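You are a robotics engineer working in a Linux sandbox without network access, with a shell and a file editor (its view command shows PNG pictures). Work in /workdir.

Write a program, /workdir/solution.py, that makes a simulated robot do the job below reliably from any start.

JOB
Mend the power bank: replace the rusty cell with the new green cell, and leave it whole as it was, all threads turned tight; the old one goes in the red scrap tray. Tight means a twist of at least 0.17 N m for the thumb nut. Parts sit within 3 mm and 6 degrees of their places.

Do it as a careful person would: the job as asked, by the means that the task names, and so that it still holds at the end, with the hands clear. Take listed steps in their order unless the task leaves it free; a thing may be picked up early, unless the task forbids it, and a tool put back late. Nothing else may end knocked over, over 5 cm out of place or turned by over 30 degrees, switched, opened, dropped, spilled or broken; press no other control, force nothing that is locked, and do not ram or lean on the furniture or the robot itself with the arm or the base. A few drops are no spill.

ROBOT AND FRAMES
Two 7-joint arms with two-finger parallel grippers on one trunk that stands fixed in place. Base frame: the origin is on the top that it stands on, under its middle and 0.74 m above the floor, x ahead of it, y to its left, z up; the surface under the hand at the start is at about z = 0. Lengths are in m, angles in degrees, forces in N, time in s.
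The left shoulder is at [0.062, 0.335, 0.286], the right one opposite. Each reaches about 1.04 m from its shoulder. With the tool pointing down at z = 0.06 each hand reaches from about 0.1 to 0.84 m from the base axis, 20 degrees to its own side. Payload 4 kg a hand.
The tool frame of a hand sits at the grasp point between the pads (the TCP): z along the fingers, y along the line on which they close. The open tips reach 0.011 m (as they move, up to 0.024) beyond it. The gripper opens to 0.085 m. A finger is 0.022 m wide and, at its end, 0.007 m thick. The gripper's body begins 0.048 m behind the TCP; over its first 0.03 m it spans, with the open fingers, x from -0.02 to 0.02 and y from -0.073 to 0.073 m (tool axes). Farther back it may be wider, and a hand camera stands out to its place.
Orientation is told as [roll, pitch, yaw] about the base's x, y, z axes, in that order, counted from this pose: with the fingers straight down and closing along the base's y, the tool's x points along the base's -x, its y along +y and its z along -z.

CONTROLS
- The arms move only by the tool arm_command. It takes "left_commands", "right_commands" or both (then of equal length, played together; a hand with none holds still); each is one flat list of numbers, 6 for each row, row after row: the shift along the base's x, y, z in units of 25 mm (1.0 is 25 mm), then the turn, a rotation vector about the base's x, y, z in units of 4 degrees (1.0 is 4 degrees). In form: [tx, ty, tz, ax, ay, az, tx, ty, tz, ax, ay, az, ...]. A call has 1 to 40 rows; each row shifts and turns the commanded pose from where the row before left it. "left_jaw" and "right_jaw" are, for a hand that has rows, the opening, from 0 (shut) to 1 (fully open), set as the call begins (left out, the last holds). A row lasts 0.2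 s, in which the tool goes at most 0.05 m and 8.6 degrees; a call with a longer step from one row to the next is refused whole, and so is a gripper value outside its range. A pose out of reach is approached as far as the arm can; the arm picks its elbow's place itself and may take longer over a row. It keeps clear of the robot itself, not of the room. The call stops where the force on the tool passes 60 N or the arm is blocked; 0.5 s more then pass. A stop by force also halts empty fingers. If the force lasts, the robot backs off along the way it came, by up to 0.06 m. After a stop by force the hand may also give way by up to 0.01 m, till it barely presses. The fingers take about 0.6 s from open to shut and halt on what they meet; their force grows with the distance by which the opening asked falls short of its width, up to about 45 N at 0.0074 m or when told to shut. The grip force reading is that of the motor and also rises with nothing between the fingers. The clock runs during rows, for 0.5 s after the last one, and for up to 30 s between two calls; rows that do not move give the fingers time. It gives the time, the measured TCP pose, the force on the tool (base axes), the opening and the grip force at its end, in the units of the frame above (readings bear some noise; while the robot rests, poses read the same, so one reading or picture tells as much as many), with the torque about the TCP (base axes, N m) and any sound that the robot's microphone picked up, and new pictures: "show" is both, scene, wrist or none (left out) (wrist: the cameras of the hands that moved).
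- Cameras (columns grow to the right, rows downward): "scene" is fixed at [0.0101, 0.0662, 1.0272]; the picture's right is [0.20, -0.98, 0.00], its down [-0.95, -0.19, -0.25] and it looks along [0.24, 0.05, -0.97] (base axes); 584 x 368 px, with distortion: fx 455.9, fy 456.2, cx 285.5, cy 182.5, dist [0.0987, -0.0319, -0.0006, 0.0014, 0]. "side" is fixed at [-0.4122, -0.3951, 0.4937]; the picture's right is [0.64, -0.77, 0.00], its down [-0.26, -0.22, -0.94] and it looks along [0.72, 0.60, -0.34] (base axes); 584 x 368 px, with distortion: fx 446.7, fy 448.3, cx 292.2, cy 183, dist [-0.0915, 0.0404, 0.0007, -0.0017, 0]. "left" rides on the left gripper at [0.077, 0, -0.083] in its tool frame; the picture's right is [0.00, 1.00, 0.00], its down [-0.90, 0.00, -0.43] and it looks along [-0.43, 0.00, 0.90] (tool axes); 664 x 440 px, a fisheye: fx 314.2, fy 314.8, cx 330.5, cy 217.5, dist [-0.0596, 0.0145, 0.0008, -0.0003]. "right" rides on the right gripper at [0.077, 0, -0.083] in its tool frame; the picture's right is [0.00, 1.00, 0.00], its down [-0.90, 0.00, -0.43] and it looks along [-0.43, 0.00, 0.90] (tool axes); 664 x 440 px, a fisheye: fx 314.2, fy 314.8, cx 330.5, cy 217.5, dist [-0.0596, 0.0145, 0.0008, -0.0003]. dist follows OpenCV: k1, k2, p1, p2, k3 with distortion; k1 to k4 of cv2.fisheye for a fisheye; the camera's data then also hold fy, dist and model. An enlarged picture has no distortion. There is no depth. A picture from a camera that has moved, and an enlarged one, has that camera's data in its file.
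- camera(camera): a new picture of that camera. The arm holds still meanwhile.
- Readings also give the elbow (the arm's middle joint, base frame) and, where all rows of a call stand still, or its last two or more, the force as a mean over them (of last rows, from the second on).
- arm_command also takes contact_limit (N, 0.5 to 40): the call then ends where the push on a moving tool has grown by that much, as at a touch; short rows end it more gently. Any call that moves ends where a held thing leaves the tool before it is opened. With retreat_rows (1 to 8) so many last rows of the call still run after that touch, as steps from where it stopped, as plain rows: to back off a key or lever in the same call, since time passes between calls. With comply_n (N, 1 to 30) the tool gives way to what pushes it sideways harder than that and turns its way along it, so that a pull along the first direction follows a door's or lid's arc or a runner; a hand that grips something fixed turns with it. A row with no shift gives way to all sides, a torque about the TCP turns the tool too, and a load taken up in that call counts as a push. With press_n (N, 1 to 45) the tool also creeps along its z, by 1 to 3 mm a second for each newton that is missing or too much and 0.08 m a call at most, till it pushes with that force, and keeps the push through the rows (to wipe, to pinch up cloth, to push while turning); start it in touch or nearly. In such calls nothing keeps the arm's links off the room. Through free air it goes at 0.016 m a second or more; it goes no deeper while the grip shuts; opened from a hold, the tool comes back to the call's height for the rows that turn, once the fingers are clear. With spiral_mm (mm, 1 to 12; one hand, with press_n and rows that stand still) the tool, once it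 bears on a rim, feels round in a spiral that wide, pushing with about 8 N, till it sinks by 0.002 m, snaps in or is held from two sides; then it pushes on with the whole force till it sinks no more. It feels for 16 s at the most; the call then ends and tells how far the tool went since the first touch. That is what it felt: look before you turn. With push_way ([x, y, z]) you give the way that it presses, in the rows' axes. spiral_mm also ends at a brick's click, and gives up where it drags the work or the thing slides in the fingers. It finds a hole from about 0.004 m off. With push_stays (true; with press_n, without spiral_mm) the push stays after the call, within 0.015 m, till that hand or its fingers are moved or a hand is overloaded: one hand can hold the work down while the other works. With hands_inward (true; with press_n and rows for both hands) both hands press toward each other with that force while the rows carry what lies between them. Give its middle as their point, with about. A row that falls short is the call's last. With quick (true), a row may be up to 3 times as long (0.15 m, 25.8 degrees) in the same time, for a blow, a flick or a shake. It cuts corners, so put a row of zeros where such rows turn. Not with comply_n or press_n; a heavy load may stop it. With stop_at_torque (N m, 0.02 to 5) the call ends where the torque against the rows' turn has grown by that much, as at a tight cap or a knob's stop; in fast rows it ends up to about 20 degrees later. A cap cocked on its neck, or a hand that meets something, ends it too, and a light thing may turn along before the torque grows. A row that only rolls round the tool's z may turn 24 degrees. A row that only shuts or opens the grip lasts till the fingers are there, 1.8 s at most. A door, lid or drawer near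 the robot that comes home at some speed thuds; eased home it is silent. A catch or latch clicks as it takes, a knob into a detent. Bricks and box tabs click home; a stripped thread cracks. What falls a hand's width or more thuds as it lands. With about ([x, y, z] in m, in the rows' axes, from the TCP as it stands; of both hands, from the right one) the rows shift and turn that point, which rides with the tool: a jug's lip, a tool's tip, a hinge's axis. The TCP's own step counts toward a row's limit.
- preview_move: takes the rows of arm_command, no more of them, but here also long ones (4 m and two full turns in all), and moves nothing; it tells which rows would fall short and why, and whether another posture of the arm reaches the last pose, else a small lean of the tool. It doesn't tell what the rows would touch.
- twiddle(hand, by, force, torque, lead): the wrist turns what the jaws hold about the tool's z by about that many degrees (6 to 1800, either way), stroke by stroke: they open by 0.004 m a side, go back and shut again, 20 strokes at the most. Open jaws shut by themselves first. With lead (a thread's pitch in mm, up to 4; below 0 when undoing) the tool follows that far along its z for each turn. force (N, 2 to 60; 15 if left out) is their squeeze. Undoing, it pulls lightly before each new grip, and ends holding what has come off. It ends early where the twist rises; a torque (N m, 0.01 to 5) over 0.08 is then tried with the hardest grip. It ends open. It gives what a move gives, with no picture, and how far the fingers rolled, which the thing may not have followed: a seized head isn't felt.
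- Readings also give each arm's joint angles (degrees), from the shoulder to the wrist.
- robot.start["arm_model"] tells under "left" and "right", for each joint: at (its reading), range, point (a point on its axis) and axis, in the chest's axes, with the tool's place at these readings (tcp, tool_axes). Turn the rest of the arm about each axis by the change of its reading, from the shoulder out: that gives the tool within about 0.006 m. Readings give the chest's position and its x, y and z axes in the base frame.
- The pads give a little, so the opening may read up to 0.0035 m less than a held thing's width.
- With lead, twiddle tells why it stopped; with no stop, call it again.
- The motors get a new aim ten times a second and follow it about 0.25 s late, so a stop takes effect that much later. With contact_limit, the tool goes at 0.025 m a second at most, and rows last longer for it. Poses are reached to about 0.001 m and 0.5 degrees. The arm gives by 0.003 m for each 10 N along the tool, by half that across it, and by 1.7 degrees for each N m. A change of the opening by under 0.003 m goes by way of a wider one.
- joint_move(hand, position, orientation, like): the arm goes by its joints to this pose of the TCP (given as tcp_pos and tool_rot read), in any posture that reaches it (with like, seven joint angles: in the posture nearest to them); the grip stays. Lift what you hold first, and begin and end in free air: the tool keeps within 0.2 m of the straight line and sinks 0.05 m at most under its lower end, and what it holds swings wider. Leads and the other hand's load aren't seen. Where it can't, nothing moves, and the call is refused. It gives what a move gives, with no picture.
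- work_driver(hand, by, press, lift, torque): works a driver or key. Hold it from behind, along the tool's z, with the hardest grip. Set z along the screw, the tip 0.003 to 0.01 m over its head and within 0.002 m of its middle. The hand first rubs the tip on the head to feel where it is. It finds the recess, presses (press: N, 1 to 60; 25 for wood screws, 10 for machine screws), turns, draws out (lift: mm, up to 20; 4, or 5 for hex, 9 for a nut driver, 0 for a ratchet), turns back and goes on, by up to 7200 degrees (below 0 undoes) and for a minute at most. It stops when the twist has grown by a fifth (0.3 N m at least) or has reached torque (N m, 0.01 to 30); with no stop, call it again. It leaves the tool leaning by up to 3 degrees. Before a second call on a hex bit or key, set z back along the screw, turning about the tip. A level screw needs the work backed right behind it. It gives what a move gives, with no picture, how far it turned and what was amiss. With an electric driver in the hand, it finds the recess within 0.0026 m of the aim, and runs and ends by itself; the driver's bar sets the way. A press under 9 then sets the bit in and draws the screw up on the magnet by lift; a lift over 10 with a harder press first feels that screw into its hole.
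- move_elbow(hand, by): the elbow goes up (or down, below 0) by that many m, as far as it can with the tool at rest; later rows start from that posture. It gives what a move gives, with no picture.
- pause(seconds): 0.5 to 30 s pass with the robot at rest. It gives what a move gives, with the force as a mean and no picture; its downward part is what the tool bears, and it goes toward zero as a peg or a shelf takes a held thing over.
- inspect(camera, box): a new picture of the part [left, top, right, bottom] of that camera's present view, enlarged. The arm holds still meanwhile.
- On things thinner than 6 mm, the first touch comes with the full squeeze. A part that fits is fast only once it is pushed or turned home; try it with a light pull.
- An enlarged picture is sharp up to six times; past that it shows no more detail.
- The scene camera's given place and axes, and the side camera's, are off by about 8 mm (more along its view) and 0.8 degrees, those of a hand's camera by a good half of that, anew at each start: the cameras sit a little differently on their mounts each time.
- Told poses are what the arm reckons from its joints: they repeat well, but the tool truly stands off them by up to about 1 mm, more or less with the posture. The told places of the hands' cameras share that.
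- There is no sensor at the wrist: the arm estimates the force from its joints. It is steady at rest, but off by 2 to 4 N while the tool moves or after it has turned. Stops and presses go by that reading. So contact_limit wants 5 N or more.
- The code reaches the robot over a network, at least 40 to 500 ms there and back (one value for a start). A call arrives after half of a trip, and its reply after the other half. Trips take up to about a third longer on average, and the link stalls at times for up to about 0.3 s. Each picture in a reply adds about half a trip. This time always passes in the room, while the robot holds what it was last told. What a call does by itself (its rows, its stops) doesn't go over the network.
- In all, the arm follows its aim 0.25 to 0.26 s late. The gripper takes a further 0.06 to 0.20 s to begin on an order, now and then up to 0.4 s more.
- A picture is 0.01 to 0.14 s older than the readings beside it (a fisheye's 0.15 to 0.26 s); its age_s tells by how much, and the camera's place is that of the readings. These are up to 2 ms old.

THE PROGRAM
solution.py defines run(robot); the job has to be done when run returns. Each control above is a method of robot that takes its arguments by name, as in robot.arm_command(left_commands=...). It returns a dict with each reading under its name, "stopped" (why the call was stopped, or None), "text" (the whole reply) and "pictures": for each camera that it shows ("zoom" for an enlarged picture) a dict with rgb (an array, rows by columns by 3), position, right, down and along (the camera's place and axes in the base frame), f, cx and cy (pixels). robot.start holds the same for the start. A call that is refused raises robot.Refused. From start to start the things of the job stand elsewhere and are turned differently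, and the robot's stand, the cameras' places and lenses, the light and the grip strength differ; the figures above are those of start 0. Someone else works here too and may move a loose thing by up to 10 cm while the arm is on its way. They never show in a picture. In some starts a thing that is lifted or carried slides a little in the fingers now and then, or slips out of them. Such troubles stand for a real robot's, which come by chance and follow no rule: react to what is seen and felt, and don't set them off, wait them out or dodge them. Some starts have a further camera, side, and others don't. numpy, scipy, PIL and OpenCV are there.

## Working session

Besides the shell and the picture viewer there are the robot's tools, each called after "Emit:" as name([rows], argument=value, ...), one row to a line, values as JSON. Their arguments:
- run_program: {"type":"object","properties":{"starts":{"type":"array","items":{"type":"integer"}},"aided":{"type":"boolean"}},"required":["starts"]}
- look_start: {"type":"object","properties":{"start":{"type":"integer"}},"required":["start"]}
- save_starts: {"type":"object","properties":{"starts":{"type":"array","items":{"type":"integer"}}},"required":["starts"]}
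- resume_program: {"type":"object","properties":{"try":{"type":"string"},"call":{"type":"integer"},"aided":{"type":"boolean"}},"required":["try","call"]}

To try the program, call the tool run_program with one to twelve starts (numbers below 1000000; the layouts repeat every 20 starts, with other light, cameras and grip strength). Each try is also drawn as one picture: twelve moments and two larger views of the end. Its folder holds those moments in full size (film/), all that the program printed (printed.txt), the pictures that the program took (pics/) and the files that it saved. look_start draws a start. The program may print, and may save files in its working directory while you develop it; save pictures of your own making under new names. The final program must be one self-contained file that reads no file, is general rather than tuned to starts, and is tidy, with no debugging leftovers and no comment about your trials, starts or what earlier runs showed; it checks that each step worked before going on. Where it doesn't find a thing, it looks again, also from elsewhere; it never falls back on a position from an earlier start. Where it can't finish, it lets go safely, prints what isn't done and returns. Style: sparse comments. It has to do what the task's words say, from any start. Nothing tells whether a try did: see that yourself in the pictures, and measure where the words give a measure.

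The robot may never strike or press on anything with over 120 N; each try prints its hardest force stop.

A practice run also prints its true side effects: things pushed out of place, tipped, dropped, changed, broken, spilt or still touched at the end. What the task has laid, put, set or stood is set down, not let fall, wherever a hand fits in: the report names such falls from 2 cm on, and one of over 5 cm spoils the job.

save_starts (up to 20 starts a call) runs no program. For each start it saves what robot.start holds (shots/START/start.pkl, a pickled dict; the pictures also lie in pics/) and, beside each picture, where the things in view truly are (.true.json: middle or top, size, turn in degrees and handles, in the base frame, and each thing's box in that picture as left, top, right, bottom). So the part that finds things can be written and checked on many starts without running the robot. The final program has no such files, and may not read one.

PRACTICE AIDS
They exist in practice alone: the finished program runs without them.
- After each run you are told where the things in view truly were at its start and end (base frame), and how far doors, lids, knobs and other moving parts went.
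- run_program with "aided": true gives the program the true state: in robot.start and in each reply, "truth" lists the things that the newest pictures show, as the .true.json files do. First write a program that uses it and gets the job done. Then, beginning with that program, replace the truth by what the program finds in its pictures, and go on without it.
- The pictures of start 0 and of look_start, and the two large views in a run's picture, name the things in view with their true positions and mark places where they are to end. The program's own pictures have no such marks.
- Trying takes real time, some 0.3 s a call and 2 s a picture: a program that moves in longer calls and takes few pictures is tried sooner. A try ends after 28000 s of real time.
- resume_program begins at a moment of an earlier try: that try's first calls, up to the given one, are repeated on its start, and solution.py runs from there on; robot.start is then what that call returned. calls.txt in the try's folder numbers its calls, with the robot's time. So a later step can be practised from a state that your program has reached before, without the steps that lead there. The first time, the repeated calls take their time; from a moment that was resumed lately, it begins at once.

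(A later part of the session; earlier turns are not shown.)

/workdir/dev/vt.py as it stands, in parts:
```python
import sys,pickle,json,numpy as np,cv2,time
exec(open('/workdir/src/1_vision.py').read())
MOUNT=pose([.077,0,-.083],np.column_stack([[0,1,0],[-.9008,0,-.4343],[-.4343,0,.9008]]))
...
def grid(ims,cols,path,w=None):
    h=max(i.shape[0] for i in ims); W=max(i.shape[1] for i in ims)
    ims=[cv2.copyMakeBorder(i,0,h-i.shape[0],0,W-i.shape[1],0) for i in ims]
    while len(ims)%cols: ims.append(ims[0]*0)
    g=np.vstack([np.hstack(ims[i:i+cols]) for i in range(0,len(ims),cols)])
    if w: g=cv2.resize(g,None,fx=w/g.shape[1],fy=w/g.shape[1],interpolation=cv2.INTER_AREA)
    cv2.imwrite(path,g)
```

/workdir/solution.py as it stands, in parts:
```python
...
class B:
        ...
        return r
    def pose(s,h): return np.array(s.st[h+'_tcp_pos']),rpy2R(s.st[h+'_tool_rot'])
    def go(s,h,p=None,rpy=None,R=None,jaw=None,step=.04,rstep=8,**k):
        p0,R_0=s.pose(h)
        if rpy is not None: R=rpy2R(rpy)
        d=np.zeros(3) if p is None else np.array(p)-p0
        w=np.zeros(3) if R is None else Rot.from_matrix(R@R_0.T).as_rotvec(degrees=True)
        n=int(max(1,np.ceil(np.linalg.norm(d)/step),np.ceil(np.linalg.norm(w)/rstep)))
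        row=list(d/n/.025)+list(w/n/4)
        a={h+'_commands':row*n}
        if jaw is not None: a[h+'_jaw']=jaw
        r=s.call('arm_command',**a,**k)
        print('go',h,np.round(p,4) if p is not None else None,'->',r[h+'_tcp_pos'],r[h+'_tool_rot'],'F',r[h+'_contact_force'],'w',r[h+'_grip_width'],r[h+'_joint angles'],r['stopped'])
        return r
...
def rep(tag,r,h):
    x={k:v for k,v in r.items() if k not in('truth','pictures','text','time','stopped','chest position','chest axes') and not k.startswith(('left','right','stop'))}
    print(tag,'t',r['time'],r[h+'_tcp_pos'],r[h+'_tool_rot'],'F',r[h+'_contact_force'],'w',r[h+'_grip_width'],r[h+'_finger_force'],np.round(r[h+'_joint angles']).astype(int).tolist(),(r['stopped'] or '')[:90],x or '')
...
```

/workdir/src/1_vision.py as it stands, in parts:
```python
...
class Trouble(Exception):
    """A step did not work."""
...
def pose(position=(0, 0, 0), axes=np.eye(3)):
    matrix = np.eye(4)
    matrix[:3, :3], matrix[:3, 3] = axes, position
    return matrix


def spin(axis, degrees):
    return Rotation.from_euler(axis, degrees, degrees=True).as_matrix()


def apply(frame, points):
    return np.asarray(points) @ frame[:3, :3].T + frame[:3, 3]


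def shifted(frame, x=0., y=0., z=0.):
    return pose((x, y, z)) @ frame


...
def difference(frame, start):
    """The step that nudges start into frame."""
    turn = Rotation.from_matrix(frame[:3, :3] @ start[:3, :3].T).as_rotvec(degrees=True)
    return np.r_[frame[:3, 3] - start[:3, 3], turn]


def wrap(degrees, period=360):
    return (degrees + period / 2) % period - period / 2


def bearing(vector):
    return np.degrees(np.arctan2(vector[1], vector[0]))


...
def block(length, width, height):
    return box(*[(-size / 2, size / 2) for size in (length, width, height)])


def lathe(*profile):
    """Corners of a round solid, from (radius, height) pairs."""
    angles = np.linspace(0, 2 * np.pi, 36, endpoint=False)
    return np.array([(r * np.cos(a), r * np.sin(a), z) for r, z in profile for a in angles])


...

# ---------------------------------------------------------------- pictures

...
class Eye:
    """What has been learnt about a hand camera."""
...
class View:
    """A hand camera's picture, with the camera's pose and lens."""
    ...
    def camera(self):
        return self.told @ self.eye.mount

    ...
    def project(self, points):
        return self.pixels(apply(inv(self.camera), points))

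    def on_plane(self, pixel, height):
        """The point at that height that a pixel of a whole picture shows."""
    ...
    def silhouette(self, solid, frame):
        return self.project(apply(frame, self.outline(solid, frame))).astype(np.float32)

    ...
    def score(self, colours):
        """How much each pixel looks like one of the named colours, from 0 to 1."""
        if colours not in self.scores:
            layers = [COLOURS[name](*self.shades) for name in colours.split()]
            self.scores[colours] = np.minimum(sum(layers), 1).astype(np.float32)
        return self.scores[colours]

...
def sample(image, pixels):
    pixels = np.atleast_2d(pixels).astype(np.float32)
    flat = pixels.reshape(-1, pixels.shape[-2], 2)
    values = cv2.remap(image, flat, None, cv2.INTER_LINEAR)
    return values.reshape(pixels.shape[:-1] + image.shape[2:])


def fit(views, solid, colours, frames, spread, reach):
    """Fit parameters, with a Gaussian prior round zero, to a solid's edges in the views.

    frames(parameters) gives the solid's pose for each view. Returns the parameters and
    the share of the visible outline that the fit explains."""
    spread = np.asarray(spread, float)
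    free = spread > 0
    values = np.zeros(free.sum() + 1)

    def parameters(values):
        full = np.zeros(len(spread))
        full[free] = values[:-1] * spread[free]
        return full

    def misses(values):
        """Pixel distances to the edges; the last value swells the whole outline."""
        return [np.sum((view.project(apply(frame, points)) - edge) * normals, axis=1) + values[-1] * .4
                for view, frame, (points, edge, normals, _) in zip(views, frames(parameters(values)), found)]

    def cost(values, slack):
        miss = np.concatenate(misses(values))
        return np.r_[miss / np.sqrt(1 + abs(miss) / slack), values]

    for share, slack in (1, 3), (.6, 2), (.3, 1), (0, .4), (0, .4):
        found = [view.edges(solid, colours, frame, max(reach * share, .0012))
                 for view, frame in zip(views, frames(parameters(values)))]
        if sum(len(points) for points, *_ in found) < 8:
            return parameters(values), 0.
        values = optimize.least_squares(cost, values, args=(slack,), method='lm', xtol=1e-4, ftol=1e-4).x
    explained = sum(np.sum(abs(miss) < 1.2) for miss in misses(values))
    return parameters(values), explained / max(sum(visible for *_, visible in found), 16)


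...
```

View /workdir/pics/m1.png

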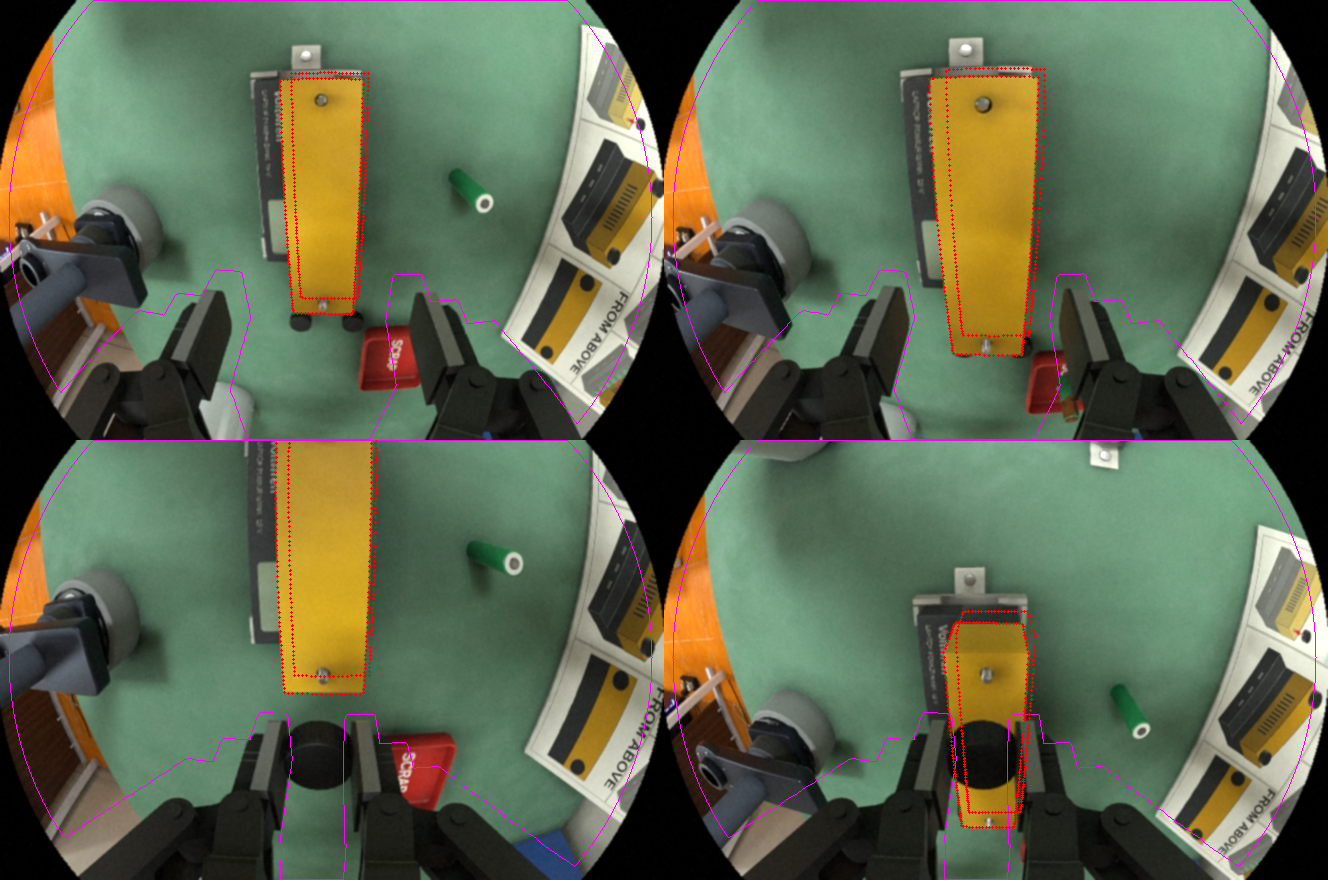

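```bash
cd /workdir && df -h . | tail -1 && python3 - <<'E'
import re
s=open('src/1_vision.py').read()
s=s.replace("""    explained = sum(np.sum(abs(miss) < 1.2) for miss in misses(values))
    return parameters(values), explained / max(sum(visible for *_, visible in found), 16)
""","""    return parameters(values), np.array([np.sum(abs(miss) < 1.2) / max(visible, 12)
                                         for miss, (*_, visible) in zip(misses(values), found)])
""").replace("            return parameters(values), 0.\n","            return parameters(values), np.zeros(len(views))\n").replace("""Returns the parameters and
    the share of the visible outline that the fit explains.""","""Returns the parameters and,
    for each view, the share of the visible outline that the fit explains.""")
open('src/1_vision.py','w').write(s)
E
cat > src/2_things.py <<'E'


# ---------------------------------------------------------------- the things of the job

STUD_OFFSET = .068
STUD_TOP = .108
CELL_PITCH = .0225
CELL_TOP = .081
HOOD_TOP = .0985
BANK_TOP = .112
THREAD_PITCH_MM = .8


@dataclass(frozen=True, eq=False)
class Kind:
    solid: np.ndarray
    colours: str
    seat: float = 0.      # height of its middle in the bank
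    rise: float = 0.      # height of the TCP over its middle when gripped
    width: float = 0.
    opening: float = 0.
    round: bool = False
    foot: float = 0.      # how far it reaches below its solid


HOOD = Kind(block(.16, .044, .0465), 'yellow', .07525, .022, .044, .062)
BOARD = Kind(block(.148, .028, .002), 'blue', .083, .026, .016, .03, foot=.001)
NUT = Kind(lathe((.0122, -.0065), (.0122, .0055), (.0112, .0065)), 'black', .105, .0195, .0245, .04, True)
CELL = Kind(lathe((.0092, -.0325), (.0092, .0305), (.0085, .0315)), 'green white', .0485, .034, .018, .036, True)
RUSTY = Kind(CELL.solid, 'green rust', CELL.seat, CELL.rise, CELL.width, CELL.opening, True)
TRAY = Kind(block(.119, .089, .024), 'red')
RING = lathe((.0079, 0))
STUD = lathe((.0025, HOOD_TOP - STUD_TOP), (.0025, -.002), (.0015, 0))


@dataclass(eq=False)
class Thing:
    name: str
    kind: Kind
    pose: np.ndarray = None

    @property
    def corners(self):
        return apply(self.pose, self.kind.solid)

    @property
    def top(self):
        return self.corners[:, 2].max()


def resting_height(kind, axes=np.eye(3)):
    return kind.foot - (kind.solid @ axes[2]).min()


def blobs(view, colours):
    mask = (view.score(colours) > .5) * view.clear
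    mask = cv2.morphologyEx(mask, cv2.MORPH_CLOSE, np.ones((5, 5), np.uint8))
    contours, _ = cv2.findContours(mask, cv2.RETR_EXTERNAL, cv2.CHAIN_APPROX_SIMPLE)
    hulls = [cv2.convexHull(contour).astype(np.float32) for contour in contours]
    return [hull for hull in hulls if cv2.contourArea(hull) > 25]


def middle(polygon):
    moments = cv2.moments(polygon)
    return np.array([moments['m10'], moments['m01']]) / moments['m00']


def sightings(view, kind, colours, axes, height):
    """Yield (likeness, pose) for blobs that look like the kind, posed so at that height."""
    upright_and_round = kind.round and abs(axes[2, 2]) > .9
    for hull in blobs(view, colours):
        area, spot = cv2.contourArea(hull), view.on_plane(middle(hull), height)
        if norm(spot[:2]) > .85:
            continue
        matches = []
        for turn in [0] if upright_and_round else range(0, 180, 10):
            frame = pose(spot, spin('z', turn) @ axes)
            shape = cv2.convexHull(view.silhouette(kind.solid, frame))
            size = cv2.contourArea(shape)
            if not area / 4 < size < area * 4:
                break
            common = cv2.intersectConvexConvex(hull, shape)[0]
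            matches.append((common / (area + size - common), frame, shape))
        if matches:
            overlap, frame, shape = max(matches, key=lambda match: match[0])
            around = middle(shape) + (shape[:, 0] - middle(shape)) * 1.5
            if overlap > .45:
                yield overlap + .5 * sample(view.score('table'), around).mean(), frame


# ---------------------------------------------------------------- the room

class Room:
    """Upper bounds for the height of what stands on the table, on a grid.

    A line of sight that ends on bare table shows that nothing stands in its way."""

    STEP = .01
    CORNER = np.array([-.15, -.75, 0])
    SHAPE = (95, 151, 46)
    TALLEST = .34

    def __init__(self):
        self.height = np.full(self.SHAPE[:2], self.TALLEST)
        self.points = np.moveaxis(np.indices(self.SHAPE), 0, -1) * self.STEP + self.CORNER

    def carve(self, view):
        bare = ((cv2.blur(view.score('table'), (5, 5)) > .8) * view.clear).astype(np.float32)
        for points in np.moveaxis(self.points[:, :, :int(self.TALLEST / self.STEP):2], 2, 0):
            level = points[0, 0, 2]
            open_to_view = sample(bare, view.project(points)) > .5
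            self.height[open_to_view & (self.height > level)] = level

    def footprint(self, corners, margin):
        cells = (corners[:, 1::-1] - self.CORNER[1::-1]) / self.STEP
        hull = (cv2.convexHull(cells.astype(np.float32)) * 16).astype(np.int32)
        inside = cv2.fillConvexPoly(np.zeros(self.SHAPE[:2], np.uint8), hull, 1, shift=4)
        return ndimage.distance_transform_edt(inside == 0, self.STEP) <= margin

    def cap(self, corners, margin, height):
        self.height[self.footprint(corners, margin) & (self.height > height)] = height

    def space(self, solids):
        """A function that gives points' distance to the nearest obstacle, these solids included."""
        height = self.height.copy()
        for corners in solids:
            inside = self.footprint(corners, 0)
            height[inside] = np.maximum(height[inside], corners[:, 2].max())
        filled = (self.points[..., 2] < height[..., None] + self.STEP / 2) & (height[..., None] > 0)
        distance = ndimage.distance_transform_edt(~filled, self.STEP)
        return lambda points: ndimage.map_coordinates(
            distance, np.moveaxis((points - self.CORNER) / self.STEP, -1, 0), order=1, mode='nearest')
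E
cat > src/3_hand.py <<'E'


# ---------------------------------------------------------------- the hands

DOWN = np.diag([1., -1., -1.])
SAFE_HEIGHT = .39


def downward(position, turn):
    """A tool pose with the fingers down and the camera on the side that turn points to."""
    return pose(position, spin('z', turn) @ DOWN)


def turn_of(tool):
    return bearing(tool[:3, 1]) + 90


def gripper_balls(opening):
    """Balls (x, y, z, radius) that cover gripper, camera and wrist, in the tool frame."""
    half = opening / 2
    side = np.array([(0, half + .003, .013, .011), (0, half + .006, -.006, .014),
                     (0, half + .014, -.028, .018), (0, .046, -.06, .025)])
    trunk = [(0, 0, -.09, .04), (0, 0, -.14, .045), (0, 0, -.2, .05), (0, 0, -.26, .05), (.075, 0, -.095, .032)]
    return np.vstack([side, side * (1, -1, 1, 1), trunk])


class Hand:
    def __init__(self, robot, side):
        self.robot, self.side = robot, side
        self.reading = robot.start
        model = robot.start['arm_model'][side]
        self.shoulder = np.add(model['point'][1], robot.start['chest position'])
        self.length = norm(np.subtract(model['tcp'], model['point'][5]))
        self.eye = Eye()
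        self.parked = False

    def call(self, control, **arguments):
        self.reading = getattr(self.robot, control)(**arguments)
        return self.reading['stopped']

    def read(self, name):
        return self.reading[f'{self.side}_{name}']

    @property
    def tool(self):
        axes = Rotation.from_euler('xyz', self.read('tool_rot'), degrees=True).as_matrix()
        return pose(self.read('tcp_pos'), axes @ spin('z', 180) @ DOWN)

    @property
    def opening(self):
        return self.read('grip_width')

    def wrist(self, tool):
        return tool[:3, 3] - self.length * tool[:3, 2] - self.shoulder

    def twist(self, tool):
        """About the angle that the last joint takes at that pose."""
        return wrap(turn_of(tool) - bearing(self.wrist(tool)))

    def reaches(self, tool):
        wrist = self.wrist(tool)
        return .265 < norm(wrist) < .7 and norm(wrist[:2]) > .17 and abs(self.twist(tool)) < 125

    def look(self):
        picture = self.robot.camera(camera=self.side)['pictures'][self.side]
        return View(picture, self.eye, self.tool, self.opening)

    def zoom(self, view, point, radius):
        half = max(radius * view.focal[0] / norm(point - view.camera[:3, 3]), 56)
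        centre = np.clip(view.project(point), half, np.array(view.clear.shape[::-1]) - half)
        window = [int(value) for value in (*(centre - half), *(centre + half))]
        picture = self.robot.inspect(camera=self.side, box=window)['pictures']['zoom']
        return View(picture, self.eye, self.tool, self.opening)

    def send(self, steps, **options):
        """Play steps (shift in m, turn in degrees); gives why the arm stopped, if it did."""
        rows = np.array(steps) / [.025, .025, .025, 4, 4, 4]
        for first in range(0, len(rows), 40):
            commands = {f'{self.side}_commands': rows[first:first + 40].ravel().tolist()}
            if self.call('arm_command', **commands, **options):
                break
        return self.reading['stopped']

    def jaws(self, opening):
        self.send([np.zeros(6)] * 2, **{f'{self.side}_jaw': min(opening / .085, 1.)})

    def route(self, goal, pace, start=None):
        """Poses on the way to the goal; far ways bend round the shoulder."""
        start = self.tool if start is None else start
        ends = [end[:3, 3] - self.shoulder for end in (start, goal)]
        sweep = wrap(bearing(ends[1]) - bearing(ends[0]))
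        wanted = self.twist(goal) - self.read('joint angles')[6] + sweep
        turn = wrap(turn_of(goal) - turn_of(start))
        if abs(turn) > 30:
            turn = wanted + wrap(turn - wanted)
        lean = Rotation.from_matrix(start[:3, :3].T @ spin('z', -turn) @ goal[:3, :3]).as_rotvec()
        shift = spin('z', -sweep) @ ends[1] - ends[0]
        length = norm(shift) + abs(np.radians(sweep)) * max(norm(end[:2]) for end in ends)
        count = int(np.ceil(max(length / pace, (abs(turn) + np.degrees(norm(lean))) / 8, 1)))
        return [pose(self.shoulder + spin('z', sweep * s) @ (ends[0] + shift * s),
                     spin('z', turn * s) @ start[:3, :3] @ Rotation.from_rotvec(lean * s).as_matrix())
                for s in np.linspace(0, 1, count + 1)]

    def attempt(self, goal, pace, **options):
        poses = self.route(goal, pace)
        steps = [difference(after, before) for before, after in zip(poses, poses[1:])]
        return self.send(steps + [np.zeros(6)] * 2, **options)

    def error(self, goal):
        miss = difference(goal, self.tool)
        return norm(miss[:3]) + norm(miss[3:]) / 1000

    def move(self, goal, pace=.04, within=.004):
        """Move through free air, and correct the pose if it is not reached that closely."""
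        for _ in range(3):
            if stopped := self.attempt(goal, pace):
                raise Trouble(f'the {self.side} arm stopped: {stopped}')
            if self.error(goal) < within:
                return
        if self.error(goal) > max(within, .004):
            raise Trouble(f'the {self.side} arm fell short')

    def touch(self, goal, force, pace=.005):
        """Move until the goal is reached or the tool meets something; gives why it stopped."""
        return self.attempt(goal, pace, contact_limit=force)

    def lift(self, height, pace=.04):
        tool = self.tool
        if height > tool[2, 3] + .002:
            self.move(shifted(tool, z=height - tool[2, 3]), pace, .008)

    def roll(self, degrees):
        """Turn about the fingers' axis, anticlockwise as seen from above."""
        count = int(np.ceil(abs(degrees) / 20))
        if stopped := self.send([np.r_[0, 0, 0, -self.tool[:3, 2] * degrees / count]] * count):
            raise Trouble(f'the {self.side} wrist stopped: {stopped}')

    def tuck(self, heading):
        """Swing high and close round the shoulder to that heading."""
        self.lift(SAFE_HEIGHT)
        for angle in bearing(self.tool[:3, 3] - self.shoulder), heading:
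            spot = self.shoulder + spin('z', angle) @ (.21, 0, .44 - self.shoulder[2])
            self.move(downward(spot, angle), within=.03)

    def park(self):
        if not self.parked:
            self.tuck(100 * np.sign(self.shoulder[1]))
            self.parked = True

    def wake(self):
        if self.parked:
            self.tuck(-30 * np.sign(self.shoulder[1]))
            self.parked = False
E
cat > dev/harness.py <<'E'


# ================= dev harness =================
import pickle as _pk, traceback as _tb, time as _time
class Rec:
    def __init__(s, r):
        s.r=r; s.start=r.start; s.Refused=r.Refused; s.truth={}; s.n=0; s.t=r.start.get('time',0)
        s.f=open('log.pkl','wb'); s.dump('start',{},r.start)
    def dump(s,name,k,out):
        o={a:b for a,b in out.items() if a!='pictures'}
        o['pictures']={c:{a:(b if a!='rgb' else cv2.imencode('.png',b)[1].tobytes() if name=='start' else None) for a,b in p.items()} for c,p in (out.get('pictures') or {}).items()}
        _pk.dump((s.n,name,k,o),s.f); s.f.flush()
        if out.get('truth'): s.last_truth=out['truth']
        s.t=out.get('time',s.t)
        if out.get('stopped') or out.get('heard'): print(f'  [{s.n} t={s.t}] {name}:',(out.get('stopped') or '')[:110],out.get('heard') or '')
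    def __getattr__(s,name):
        f=getattr(s.r,name)
        def g(**k):
            out=f(**k); s.n+=1; s.dump(name,k,out); return out
        return g
E
cat > /tmp/data_run.py <<'E'

def run(robot):
    robot=Rec(robot)
    R,L=Hand(robot,'right'),Hand(robot,'left')
    L.park(); print('parked',L.read('tcp_pos'),L.read('joint angles'),L.read('elbow'),robot.t)
    R.reading=L.reading
    R.lift(SAFE_HEIGHT)
    views=[]
    for x,y in (.33,-.15),(.33,.05),(.3,.25):
        R.move(downward((x,y,SAFE_HEIGHT),0)); views.append(R.look()); print(R.read('tcp_pos'),R.read('tool_rot'),R.read('joint angles'),robot.t)
    q=robot.camera(camera='right'); print([k for k in q])
    found=sorted([s for v in views for s in sightings(v,HOOD,'yellow',np.eye(3),HOOD.seat)],key=lambda s:-s[0])
    for s,f in found: print(round(s,2),np.round(f[:3,3],3),round(bearing(f[:,0])))
    c=found[0][1][:3,3]; head=bearing(c-R.shoulder)
    R.move(downward((c[0],c[1],SAFE_HEIGHT),head-110))
    for a,z,back in (-110,.27,.03),(-110,.17,.0),(-55,.17,.03),(-55,.27,0),(0,.27,.05),(0,.17,0),(55,.17,.03),(55,.27,0),(110,.27,.03),(110,.17,0):
        g=downward((c[0],c[1],z),head+a)@pose((-back,0,0))
        R.move(g); R.look(); print(a,np.round(difference(R.tool,g)*[1e3,1e3,1e3,1,1,1],1),R.read('joint angles'),robot.t)
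    for d in (.02,0,0),(0,.02,0),(0,0,.02),(-.02,-.02,-.02):
        g=shifted(R.tool,*d); n=robot.n; R.move(g,within=.0004); print('fine',robot.n-n,np.round(difference(R.tool,g)*[1e3,1e3,1e3,1,1,1],2))
    print(robot.preview_move(right_commands=[-4.,-8.,-4.,0,0,0]))
E
cat src/1_vision.py src/2_things.py src/3_hand.py dev/harness.py /tmp/data_run.py > solution.py && python3 -c "import solution"
```

```text
/dev/vda        252G  1.9G   80G   3% /
```

Emit:
run_program(starts=[0,3,9,12,14,15,17,21], aided=true)

```text
start 0: the program crashed; ended at 7 s after 4 calls; force stops 0; side effects: none; picture: runs/012_start0/film.png
truly, at the start (base frame, m): green cell middle [0.159, 0.293, 0.033], turned -106.0 degrees; yellow hood middle [0.228, 0.06, 0.075], turned -90.0 degrees; thumb nut middle [0.228, 0.128, 0.105], turned -90.0 degrees; thumb nut middle [0.228, -0.008, 0.105], turned -90.0 degrees; scrap top [0.368, 0.116, 0.004], turned -95.0 degrees; leaflet middle [0.583, -0.055, 0.133], turned -99.0 degrees; magnifying glass middle [0.618, 0.48, 0.009], turned -65.0 degrees; red scrap tray middle [0.368, 0.116, 0.012], turned -95.0 degrees; power bank middle [0.212, 0.06, 0.056], turned -90.0 degrees; white key middle [0.309, 0.608, 0.007], turned -73.0 degrees; orange key middle [0.248, 0.607, 0.007], turned -85.0 degrees; white key middle [0.189, 0.609, 0.007], turned -77.0 degrees
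truly, at the end (base frame, m): green cell middle [0.159, 0.293, 0.033], turned -106.0 degrees; yellow hood middle [0.228, 0.06, 0.075], turned -90.0 degrees; thumb nut middle [0.228, 0.128, 0.105], turned -90.0 degrees; thumb nut middle [0.228, -0.008, 0.105], turned -90.0 degrees; scrap top [0.368, 0.116, 0.004], turned -95.0 degrees; leaflet middle [0.583, -0.055, 0.133], turned -99.0 degrees; red scrap tray middle [0.368, 0.116, 0.012], turned -95.0 degrees; power bank middle [0.212, 0.06, 0.056], turned -90.0 degrees
Traceback (most recent call last):
  File "solution.py", line 589, in run
    L.park(); print('parked',L.read('tcp_pos'),L.read('joint angles'),L.read('elbow'),robot.t)
    ~~~~~~^^
  File "solution.py", line 558, in park
    self.tuck(100 * np.sign(self.shoulder[1]))
    ~~~~~~~~~^^^^^^^^^^^^^^^^^^^^^^^^^^^^^^^^^
  File "solution.py", line 554, in tuck
    self.move(downward(spot, angle), within=.03)
    ~~~~~~~~~^^^^^^^^^^^^^^^^^^^^^^^^^^^^^^^^^^^
  File "solution.py", line 532, in move
    raise Trouble(f'the {self.side} arm fell short')
<run_path>.Trouble: the left arm fell short

start 3: the program crashed; ended at 6 s after 4 calls; force stops 0; side effects: none; picture: runs/012_start3/film.png
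truly, at the start (base frame, m): green cell middle [0.353, 0.054, 0.033], turned -60.0 degrees; yellow hood middle [0.228, 0.06, 0.075], turned -90.0 degrees; thumb nut middle [0.228, 0.128, 0.105], turned -90.0 degrees; thumb nut middle [0.228, -0.008, 0.105], turned -90.0 degrees; scrap top [0.318, -0.19, 0.004], turned -90.0 degrees; leaflet middle [0.587, 0.03, 0.133], turned -93.0 degrees; ring binder middle [0.588, -0.49, 0.159], turned -90.0 degrees; red scrap tray middle [0.318, -0.19, 0.012], turned -90.0 degrees; power bank middle [0.212, 0.06, 0.056], turned -90.0 degrees; magnifying glass middle [0.618, 0.48, 0.009], turned -65.0 degrees
truly, at the end (base frame, m): green cell middle [0.353, 0.054, 0.033], turned -60.0 degrees; yellow hood middle [0.228, 0.06, 0.075], turned -90.0 degrees; thumb nut middle [0.228, 0.128, 0.105], turned -90.0 degrees; thumb nut middle [0.228, -0.008, 0.105], turned -90.0 degrees; scrap top [0.318, -0.19, 0.004], turned -90.0 degrees; ring binder middle [0.588, -0.49, 0.159], turned -90.0 degrees; leaflet middle [0.587, 0.03, 0.133], turned -93.0 degrees; red scrap tray middle [0.318, -0.19, 0.012], turned -90.0 degrees; power bank middle [0.212, 0.06, 0.056], turned -90.0 degrees
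Traceback (most recent call last):
  File "solution.py", line 589, in run
    L.park(); print('parked',L.read('tcp_pos'),L.read('joint angles'),L.read('elbow'),robot.t)
    ~~~~~~^^
  File "solution.py", line 558, in park
    self.tuck(100 * np.sign(self.shoulder[1]))
    ~~~~~~~~~^^^^^^^^^^^^^^^^^^^^^^^^^^^^^^^^^
  File "solution.py", line 554, in tuck
    self.move(downward(spot, angle), within=.03)
    ~~~~~~~~~^^^^^^^^^^^^^^^^^^^^^^^^^^^^^^^^^^^
  File "solution.py", line 532, in move
    raise Trouble(f'the {self.side} arm fell short')
<run_path>.Trouble: the left arm fell short

start 9: the program crashed; ended at 8 s after 4 calls; force stops 0; side effects: none; picture: runs/012_start9/film.png
truly, at the start (base frame, m): green cell middle [0.3, 0.011, 0.033], turned 159.0 degrees; yellow hood middle [0.228, -0.09, 0.075], turned -90.0 degrees; thumb nut middle [0.228, -0.022, 0.105], turned -90.0 degrees; thumb nut middle [0.228, -0.158, 0.105], turned -90.0 degrees; scrap top [0.223, -0.255, 0.004], turned -175.0 degrees; ring binder middle [0.588, -0.64, 0.159], turned -90.0 degrees; leaflet middle [0.523, -0.123, 0.133], turned -73.0 degrees; power bank middle [0.212, -0.09, 0.056], turned -90.0 degrees
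truly, at the end (base frame, m): green cell middle [0.3, 0.011, 0.033], turned 159.0 degrees; yellow hood middle [0.228, -0.09, 0.075], turned -90.0 degrees; thumb nut middle [0.228, -0.022, 0.105], turned -90.0 degrees; thumb nut middle [0.228, -0.158, 0.105], turned -90.0 degrees; scrap top [0.223, -0.255, 0.004], turned -175.0 degrees; ring binder middle [0.588, -0.64, 0.159], turned -90.0 degrees; leaflet middle [0.523, -0.123, 0.133], turned -73.0 degrees; power bank middle [0.212, -0.09, 0.056], turned -90.0 degrees
Traceback (most recent call last):
  File "solution.py", line 589, in run
    L.park(); print('parked',L.read('tcp_pos'),L.read('joint angles'),L.read('elbow'),robot.t)
    ~~~~~~^^
  File "solution.py", line 558, in park
    self.tuck(100 * np.sign(self.shoulder[1]))
    ~~~~~~~~~^^^^^^^^^^^^^^^^^^^^^^^^^^^^^^^^^
  File "solution.py", line 554, in tuck
    self.move(downward(spot, angle), within=.03)
    ~~~~~~~~~^^^^^^^^^^^^^^^^^^^^^^^^^^^^^^^^^^^
  File "solution.py", line 532, in move
    raise Trouble(f'the {self.side} arm fell short')
<run_path>.Trouble: the left arm fell short

start 12: the program crashed; ended at 5 s after 4 calls; force stops 0; side effects: none; picture: runs/012_start12/film.png
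truly, at the start (base frame, m): green cell middle [0.35, 0.151, 0.033], turned -163.0 degrees; yellow hood middle [0.204, 0.093, 0.075], turned -135.0 degrees; thumb nut middle [0.252, 0.141, 0.105], turned -135.0 degrees; thumb nut middle [0.156, 0.045, 0.105], turned -135.0 degrees; scrap top [0.091, -0.147, 0.004], turned -135.0 degrees; leaflet middle [0.427, -0.016, 0.133], turned -132.0 degrees; power bank middle [0.192, 0.105, 0.056], turned -135.0 degrees; white key middle [0.564, 0.509, 0.007], turned -122.0 degrees; orange key middle [0.605, 0.466, 0.007], turned -130.0 degrees; white key middle [0.649, 0.424, 0.007], turned -118.0 degrees; red scrap tray middle [0.091, -0.147, 0.012], turned -135.0 degrees
truly, at the end (base frame, m): green cell middle [0.35, 0.151, 0.033], turned -163.0 degrees; yellow hood middle [0.204, 0.093, 0.075], turned -135.0 degrees; thumb nut middle [0.252, 0.141, 0.105], turned -135.0 degrees; thumb nut middle [0.156, 0.045, 0.105], turned -135.0 degrees; scrap top [0.091, -0.147, 0.004], turned -135.0 degrees; leaflet middle [0.427, -0.016, 0.133], turned -132.0 degrees; power bank middle [0.192, 0.105, 0.056], turned -135.0 degrees; red scrap tray middle [0.091, -0.147, 0.012], turned -135.0 degrees
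Traceback (most recent call last):
  File "solution.py", line 589, in run
    L.park(); print('parked',L.read('tcp_pos'),L.read('joint angles'),L.read('elbow'),robot.t)
    ~~~~~~^^
  File "solution.py", line 558, in park
    self.tuck(100 * np.sign(self.shoulder[1]))
    ~~~~~~~~~^^^^^^^^^^^^^^^^^^^^^^^^^^^^^^^^^
  File "solution.py", line 554, in tuck
    self.move(downward(spot, angle), within=.03)
    ~~~~~~~~~^^^^^^^^^^^^^^^^^^^^^^^^^^^^^^^^^^^
  File "solution.py", line 532, in move
    raise Trouble(f'the {self.side} arm fell short')
<run_path>.Trouble: the left arm fell short

start 14: the program crashed; ended at 7 s after 4 calls; force stops 0; side effects: none; picture: runs/012_start14/film.png
truly, at the start (base frame, m): green cell middle [0.172, 0.2, 0.033], turned -50.0 degrees; yellow hood middle [0.178, -0.09, 0.075], turned -90.0 degrees; thumb nut middle [0.178, -0.022, 0.105], turned -90.0 degrees; thumb nut middle [0.178, -0.158, 0.105], turned -90.0 degrees; scrap top [0.268, -0.34, 0.004], turned -90.0 degrees; ring binder middle [0.538, -0.64, 0.159], turned -90.0 degrees; leaflet middle [0.487, -0.213, 0.133], turned -103.0 degrees; red scrap tray middle [0.268, -0.34, 0.012], turned -90.0 degrees
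truly, at the end (base frame, m): green cell middle [0.172, 0.2, 0.033], turned -50.0 degrees; yellow hood middle [0.178, -0.09, 0.075], turned -90.0 degrees; thumb nut middle [0.178, -0.022, 0.105], turned -90.0 degrees; thumb nut middle [0.178, -0.158, 0.105], turned -90.0 degrees; scrap top [0.268, -0.34, 0.004], turned -90.0 degrees; ring binder middle [0.538, -0.64, 0.159], turned -90.0 degrees; leaflet middle [0.487, -0.213, 0.133], turned -103.0 degrees; red scrap tray middle [0.268, -0.34, 0.012], turned -90.0 degrees; power bank middle [0.162, -0.09, 0.056], turned -90.0 degrees
Traceback (most recent call last):
  File "solution.py", line 589, in run
    L.park(); print('parked',L.read('tcp_pos'),L.read('joint angles'),L.read('elbow'),robot.t)
    ~~~~~~^^
  File "solution.py", line 558, in park
    self.tuck(100 * np.sign(self.shoulder[1]))
    ~~~~~~~~~^^^^^^^^^^^^^^^^^^^^^^^^^^^^^^^^^
  File "solution.py", line 554, in tuck
    self.move(downward(spot, angle), within=.03)
    ~~~~~~~~~^^^^^^^^^^^^^^^^^^^^^^^^^^^^^^^^^^^
  File "solution.py", line 532, in move
    raise Trouble(f'the {self.side} arm fell short')
<run_path>.Trouble: the left arm fell short

start 15: the program crashed; ended at 6 s after 4 calls; force stops 0; side effects: none; picture: runs/012_start15/film.png
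truly, at the start (base frame, m): green cell middle [0.416, -0.131, 0.033], turned 174.0 degrees; yellow hood middle [0.228, -0.04, 0.075], turned -90.0 degrees; thumb nut middle [0.228, 0.028, 0.105], turned -90.0 degrees; thumb nut middle [0.228, -0.108, 0.105], turned -90.0 degrees; scrap top [0.318, -0.29, 0.004], turned -90.0 degrees; leaflet middle [0.549, 0.01, 0.133], turned -89.0 degrees; ring binder middle [0.588, -0.59, 0.159], turned -90.0 degrees; red scrap tray middle [0.318, -0.29, 0.012], turned -90.0 degrees; power bank middle [0.212, -0.04, 0.056], turned -90.0 degrees
truly, at the end (base frame, m): green cell middle [0.416, -0.131, 0.033], turned 174.0 degrees; yellow hood middle [0.228, -0.04, 0.075], turned -90.0 degrees; thumb nut middle [0.228, 0.028, 0.105], turned -90.0 degrees; thumb nut middle [0.228, -0.108, 0.105], turned -90.0 degrees; scrap top [0.318, -0.29, 0.004], turned -90.0 degrees; ring binder middle [0.588, -0.59, 0.159], turned -90.0 degrees; leaflet middle [0.549, 0.01, 0.133], turned -89.0 degrees; red scrap tray middle [0.318, -0.29, 0.012], turned -90.0 degrees; power bank middle [0.212, -0.04, 0.056], turned -90.0 degrees
Traceback (most recent call last):
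  File "solution.py", line 589, in run
    L.park(); print('parked',L.read('tcp_pos'),L.read('joint angles'),L.read('elbow'),robot.t)
    ~~~~~~^^
  File "solution.py", line 558, in park
    self.tuck(100 * np.sign(self.shoulder[1]))
    ~~~~~~~~~^^^^^^^^^^^^^^^^^^^^^^^^^^^^^^^^^
  File "solution.py", line 554, in tuck
    self.move(downward(spot, angle), within=.03)
    ~~~~~~~~~^^^^^^^^^^^^^^^^^^^^^^^^^^^^^^^^^^^
  File "solution.py", line 532, in move
    raise Trouble(f'the {self.side} arm fell short')
<run_path>.Trouble: the left arm fell short

start 17: the program crashed; ended at 7 s after 4 calls; force stops 0; side effects: none; picture: runs/012_start17/film.png
truly, at the start (base frame, m): green cell middle [0.091, -0.032, 0.033], turned 177.0 degrees; yellow hood middle [0.228, -0.04, 0.075], turned -90.0 degrees; thumb nut middle [0.228, 0.028, 0.105], turned -90.0 degrees; thumb nut middle [0.228, -0.108, 0.105], turned -90.0 degrees; scrap top [0.269, -0.199, 0.004], turned 13.0 degrees; leaflet middle [0.568, -0.168, 0.133], turned -107.0 degrees; ring binder middle [0.588, -0.59, 0.159], turned -90.0 degrees; red scrap tray middle [0.269, -0.199, 0.012], turned 13.0 degrees; magnifying glass middle [0.618, 0.38, 0.009], turned -65.0 degrees; power bank middle [0.212, -0.04, 0.056], turned -90.0 degrees
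truly, at the end (base frame, m): green cell middle [0.091, -0.032, 0.033], turned 177.0 degrees; yellow hood middle [0.228, -0.04, 0.075], turned -90.0 degrees; thumb nut middle [0.228, 0.028, 0.105], turned -90.0 degrees; thumb nut middle [0.228, -0.108, 0.105], turned -90.0 degrees; scrap top [0.269, -0.199, 0.004], turned 13.0 degrees; leaflet middle [0.568, -0.168, 0.133], turned -107.0 degrees; ring binder middle [0.588, -0.59, 0.159], turned -90.0 degrees; red scrap tray middle [0.269, -0.199, 0.012], turned 13.0 degrees; power bank middle [0.212, -0.04, 0.056], turned -90.0 degrees
Traceback (most recent call last):
  File "solution.py", line 589, in run
    L.park(); print('parked',L.read('tcp_pos'),L.read('joint angles'),L.read('elbow'),robot.t)
    ~~~~~~^^
  File "solution.py", line 558, in park
    self.tuck(100 * np.sign(self.shoulder[1]))
    ~~~~~~~~~^^^^^^^^^^^^^^^^^^^^^^^^^^^^^^^^^
  File "solution.py", line 554, in tuck
    self.move(downward(spot, angle), within=.03)
    ~~~~~~~~~^^^^^^^^^^^^^^^^^^^^^^^^^^^^^^^^^^^
  File "solution.py", line 532, in move
    raise Trouble(f'the {self.side} arm fell short')
<run_path>.Trouble: the left arm fell short

start 21: the program crashed; ended at 6 s after 4 calls; force stops 0; side effects: none; picture: runs/012_start21/film.png
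truly, at the start (base frame, m): green cell middle [0.381, 0.078, 0.033], turned 70.0 degrees; yellow hood middle [0.228, -0.09, 0.075], turned -90.0 degrees; thumb nut middle [0.228, -0.022, 0.105], turned -90.0 degrees; thumb nut middle [0.228, -0.158, 0.105], turned -90.0 degrees; scrap top [0.314, -0.195, 0.004], turned 93.0 degrees; leaflet middle [0.578, -0.111, 0.133], turned -98.0 degrees; red scrap tray middle [0.314, -0.195, 0.012], turned 93.0 degrees; ring binder middle [0.588, -0.64, 0.159], turned -90.0 degrees; magnifying glass middle [0.618, 0.33, 0.009], turned -65.0 degrees; power bank middle [0.212, -0.09, 0.056], turned -90.0 degrees
truly, at the end (base frame, m): green cell middle [0.381, 0.078, 0.033], turned 70.0 degrees; yellow hood middle [0.228, -0.09, 0.075], turned -90.0 degrees; thumb nut middle [0.228, -0.022, 0.105], turned -90.0 degrees; thumb nut middle [0.228, -0.158, 0.105], turned -90.0 degrees; scrap top [0.314, -0.195, 0.004], turned 93.0 degrees; red scrap tray middle [0.314, -0.195, 0.012], turned 93.0 degrees; leaflet middle [0.578, -0.111, 0.133], turned -98.0 degrees; ring binder middle [0.588, -0.64, 0.159], turned -90.0 degrees; power bank middle [0.212, -0.09, 0.056], turned -90.0 degrees
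Traceback (most recent call last):
  File "solution.py", line 589, in run
    L.park(); print('parked',L.read('tcp_pos'),L.read('joint angles'),L.read('elbow'),robot.t)
    ~~~~~~^^
  File "solution.py", line 558, in park
    self.tuck(100 * np.sign(self.shoulder[1]))
    ~~~~~~~~~^^^^^^^^^^^^^^^^^^^^^^^^^^^^^^^^^
  File "solution.py", line 554, in tuck
    self.move(downward(spot, angle), within=.03)
    ~~~~~~~~~^^^^^^^^^^^^^^^^^^^^^^^^^^^^^^^^^^^
  File "solution.py", line 532, in move
    raise Trouble(f'the {self.side} arm fell short')
<run_path>.Trouble: the left arm fell short
```

```bash
cd /workdir && cat > dev/log.py <<'E'
import pickle,sys,numpy as np
def load(d):
    out=[]
    with open(d+'/log.pkl','rb') as f:
        while True:
            try: out.append(pickle.load(f))
            except EOFError: return out
if __name__=='__main__':
    L=load(sys.argv[1]); a=int(sys.argv[2]) if len(sys.argv)>2 else 0; b=int(sys.argv[3]) if len(sys.argv)>3 else 10**6
    h='right'
    for n,name,k,o in L:
        if 'left_commands' in k or k.get('hand')=='left': h='left'
        if 'right_commands' in k or k.get('hand')=='right': h='right'
        if not a<=n<=b: continue
        c=k.get(h+'_commands'); s=''
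        if c: c=np.reshape(c,(-1,6)); s=f'{len(c)}r {np.round(c.sum(0)*[25,25,25,4,4,4],1).tolist()}'
        x={p:(round(q,3) if isinstance(q,float) else q) for p,q in k.items() if not p.endswith('commands')}
        if h+'_tcp_pos' in o and name not in('camera','inspect'): print(n,o['time'],name[:7],s,x or '','>',o[h+'_tcp_pos'],o[h+'_tool_rot'],'F',o[h+'_contact_force'],'w',o[h+'_grip_width'],np.round(o[h+'_joint angles']).astype(int).tolist(),(o['stopped'] or '')[:70])
        else: print(n,name)
E
python3 dev/log.py runs/012_start0; python3 dev/log.py runs/012_start3; python3 -c "
import sys; sys.path.insert(0,'dev'); from log import *
print(load('runs/012_start0')[2][3]['text'][:900])"
```

```text
0 0.0 start   > [0.375, -0.0333, 0.3218] [0.1, 0.0, 0.0] F [0.0, 0.0, 0.0] w 0.0851 [39, 17, -5, 83, 2, 80, 135] 
1 1.7 arm_com 5r [0.0, 0.0, 92.3, 0.0, 0.0, 0.0]  > [0.4591, 0.4267, 0.3899] [0.0, -0.1, 0.0] F [-0.7, 0.0, -0.7] w 0.0851 [16, 15, 42, 77, -10, 92, -156] 
2 4.8 arm_com 27r [-192.9, -44.4, 50.1, -0.1, -0.0, 193.0]  > [0.3893, 0.4113, 0.4067] [0.1, -0.4, 68.6] F [-0.5, -0.3, -1.0] w 0.0851 [40, 46, 126, 86, -41, 117, -175] 
3 5.7 arm_com 18r [-123.1, -29.0, 33.3, -0.2, -0.3, 124.4]  > [0.3883, 0.4118, 0.4062] [-0.3, -0.6, 69.1] F [-0.1, -0.6, -1.2] w 0.0851 [41, 46, 126, 87, -41, 117, -176] 
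4 6.6 arm_com 18r [-122.1, -29.5, 33.8, -0.5, -0.1, 123.9]  > [0.3878, 0.4116, 0.4063] [-0.3, -0.6, 69.6] F [0.4, -0.5, -1.6] w 0.0851 [41, 46, 126, 87, -41, 117, -176] 
0 0.0 start   > [0.5025, -0.2076, 0.2916] [-0.1, -0.1, -0.2] F [0.0, 0.0, 0.0] w 0.0853 [-17, 30, -54, 81, 25, 80, 143] 
1 1.7 arm_com 5r [0.0, 0.0, 95.9, 0.0, 0.0, 0.0]  > [0.4148, 0.198, 0.3899] [0.1, -0.3, 0.2] F [-0.7, 0.6, 0.1] w 0.0853 [-18, 14, -50, 81, 11, 90, 148] 
2 4.7 arm_com 28r [-160.5, 61.7, 50.1, 0.2, 0.0, -201.2]  > [0.3518, 0.2221, 0.4081] [0.0, -0.5, -78.7] F [2.5, 0.5, -1.6] w 0.0853 [-30, 49, -126, 87, 44, 117, 176] 
3 5.5 arm_com 18r [-97.5, 37.6, 31.9, 0.3, -0.3, -122.3]  > [0.3502, 0.2223, 0.4081] [0.0, -0.5, -78.7] F [1.6, 1.9, -1.0] w 0.0853 [-30, 49, -126, 88, 44, 117, 175] 
4 6.3 arm_com 18r [-95.9, 37.4, 31.9, 0.3, -0.3, -122.3]  > [0.3494, 0.2216, 0.4082] [0.0, -0.5, -79.2] F [2.4, 0.2, -0.6] w 0.0853 [-30, 49, -126, 88, 44, 117, 176] 
time: 4.8
left_tcp_pos: [0.3893, 0.4113, 0.4067]
left_tool_rot: [0.1, -0.4, 68.6]
left_contact_force: [-0.5, -0.3, -1.0]
left_moment: [0.17, 0.04, 0.0]
left_grip_width: 0.0851
left_finger_force: 0.2
left_joint angles: [40.5, 46.1, 125.7, 86.2, -41.3, 117.4, -175.3]
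left_elbow: [0.304, 0.1429, 0.574]
left hand out of reach, approached as far as the arm can: row 10 (row 10: joint 6, 7 at its end (1 is at the shoulder); short by 0.007 m and 7.0 degrees)
right_tcp_pos: [0.375, -0.0334, 0.3219]
right_tool_rot: [0.1, 0.0, 0.0]
right_contact_force: [0.3, 0.0, -0.3]
right_moment: [-0.02, 0.01, -0.04]
right_grip_width: 0.0851
right_finger_force: 0.1
right_joint angles: [39.2, 17.2, -5.4, 83.2, 1.6, 79.5, 135.4]
right_elbow: [0.1589, -0.2561, 0.6879]
left joints allow a turn about the tool's z of: [360.0, 0.0]
chest position: [0.0, 0.0001, 0.286]
chest axes: [[1.0, 0.0, 0.0], [0.0, 1.0, 0.0], [0.0
```

```bash
cd /workdir && python3 - <<'E'
s=open('src/3_hand.py').read()
s=s.replace("""        self.eye = Eye()
""","""        self.sense = -np.sign(np.dot(model['axis'][6], model['tool_axes'][2]))
        self.eye = Eye()
""").replace("self.twist(goal) - self.read('joint angles')[6] + sweep","self.twist(goal) - self.sense * self.read('joint angles')[6] + sweep")
open('src/3_hand.py','w').write(s)
E
cat src/1_vision.py src/2_things.py src/3_hand.py dev/harness.py /tmp/data_run.py > solution.py && python3 -c "import solution"
```

```text
(no output)
```

Emit:
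run_program(starts=[3], aided=true)

```text
start 3: the program crashed; ended at 26 s after 11 calls; force stops 0; side effects: none; picture: runs/013_start3/film.png
truly, at the start (base frame, m): green cell middle [0.353, 0.054, 0.033], turned -60.0 degrees; yellow hood middle [0.228, 0.06, 0.075], turned -90.0 degrees; thumb nut middle [0.228, 0.128, 0.105], turned -90.0 degrees; thumb nut middle [0.228, -0.008, 0.105], turned -90.0 degrees; scrap top [0.318, -0.19, 0.004], turned -90.0 degrees; leaflet middle [0.587, 0.03, 0.133], turned -93.0 degrees; ring binder middle [0.588, -0.49, 0.159], turned -90.0 degrees; red scrap tray middle [0.318, -0.19, 0.012], turned -90.0 degrees; power bank middle [0.212, 0.06, 0.056], turned -90.0 degrees; magnifying glass middle [0.618, 0.48, 0.009], turned -65.0 degrees
truly, at the end (base frame, m): green cell middle [0.353, 0.054, 0.033], turned -60.0 degrees; yellow hood middle [0.228, 0.06, 0.075], turned -90.0 degrees; thumb nut middle [0.228, 0.128, 0.105], turned -90.0 degrees; thumb nut middle [0.228, -0.008, 0.105], turned -90.0 degrees; scrap top [0.318, -0.19, 0.004], turned -90.0 degrees; power bank middle [0.212, 0.06, 0.056], turned -90.0 degrees
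parked [0.0215, 0.5421, 0.4397] [-82.6, -13.7, 12.4, 93.5, 2.8, 99.8, -5.1] [0.042, 0.233, 0.6951] 10.9
[0.331, -0.1496, 0.3899] [0.0, 0.2, -179.9] [6.4, 2.5, -28.4, 89.1, 1.3, 88.6, -34.7] 18.1
[0.3297, 0.0498, 0.3899] [0.0, -0.2, -180.0] [34.2, 24.9, -35.2, 63.9, 13.9, 95.3, -65.5] 20.9
Traceback (most recent call last):
  File "solution.py", line 595, in run
    R.move(downward((x,y,SAFE_HEIGHT),0)); views.append(R.look()); print(R.read('tcp_pos'),R.read('tool_rot'),R.read('joint angles'),robot.t)
    ~~~~~~^^^^^^^^^^^^^^^^^^^^^^^^^^^^^^^
  File "solution.py", line 533, in move
    raise Trouble(f'the {self.side} arm fell short')
<run_path>.Trouble: the right arm fell short
```

```bash
cd /workdir && sed -i 's/for x,y in (.33,-.15),(.33,.05),(.3,.25):/for x,y in (.33,-.18),(.36,0),(.27,.16):/' /tmp/data_run.py && python3 - <<'E'
s=open('/tmp/data_run.py').read()
s=s.replace("def run(robot):\n    robot=Rec(robot)\n","import sys\ndef run(robot):\n    sys.stdout=open('out.txt','w',1)\n    try: run2(robot)\n    except Exception: print(_tb.format_exc())\ndef run2(robot):\n    robot=Rec(robot)\n")
open('/tmp/data_run.py','w').write(s)
E
cat src/1_vision.py src/2_things.py src/3_hand.py dev/harness.py /tmp/data_run.py > solution.py && python3 -c "import solution"
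```

```text
(no output)
```

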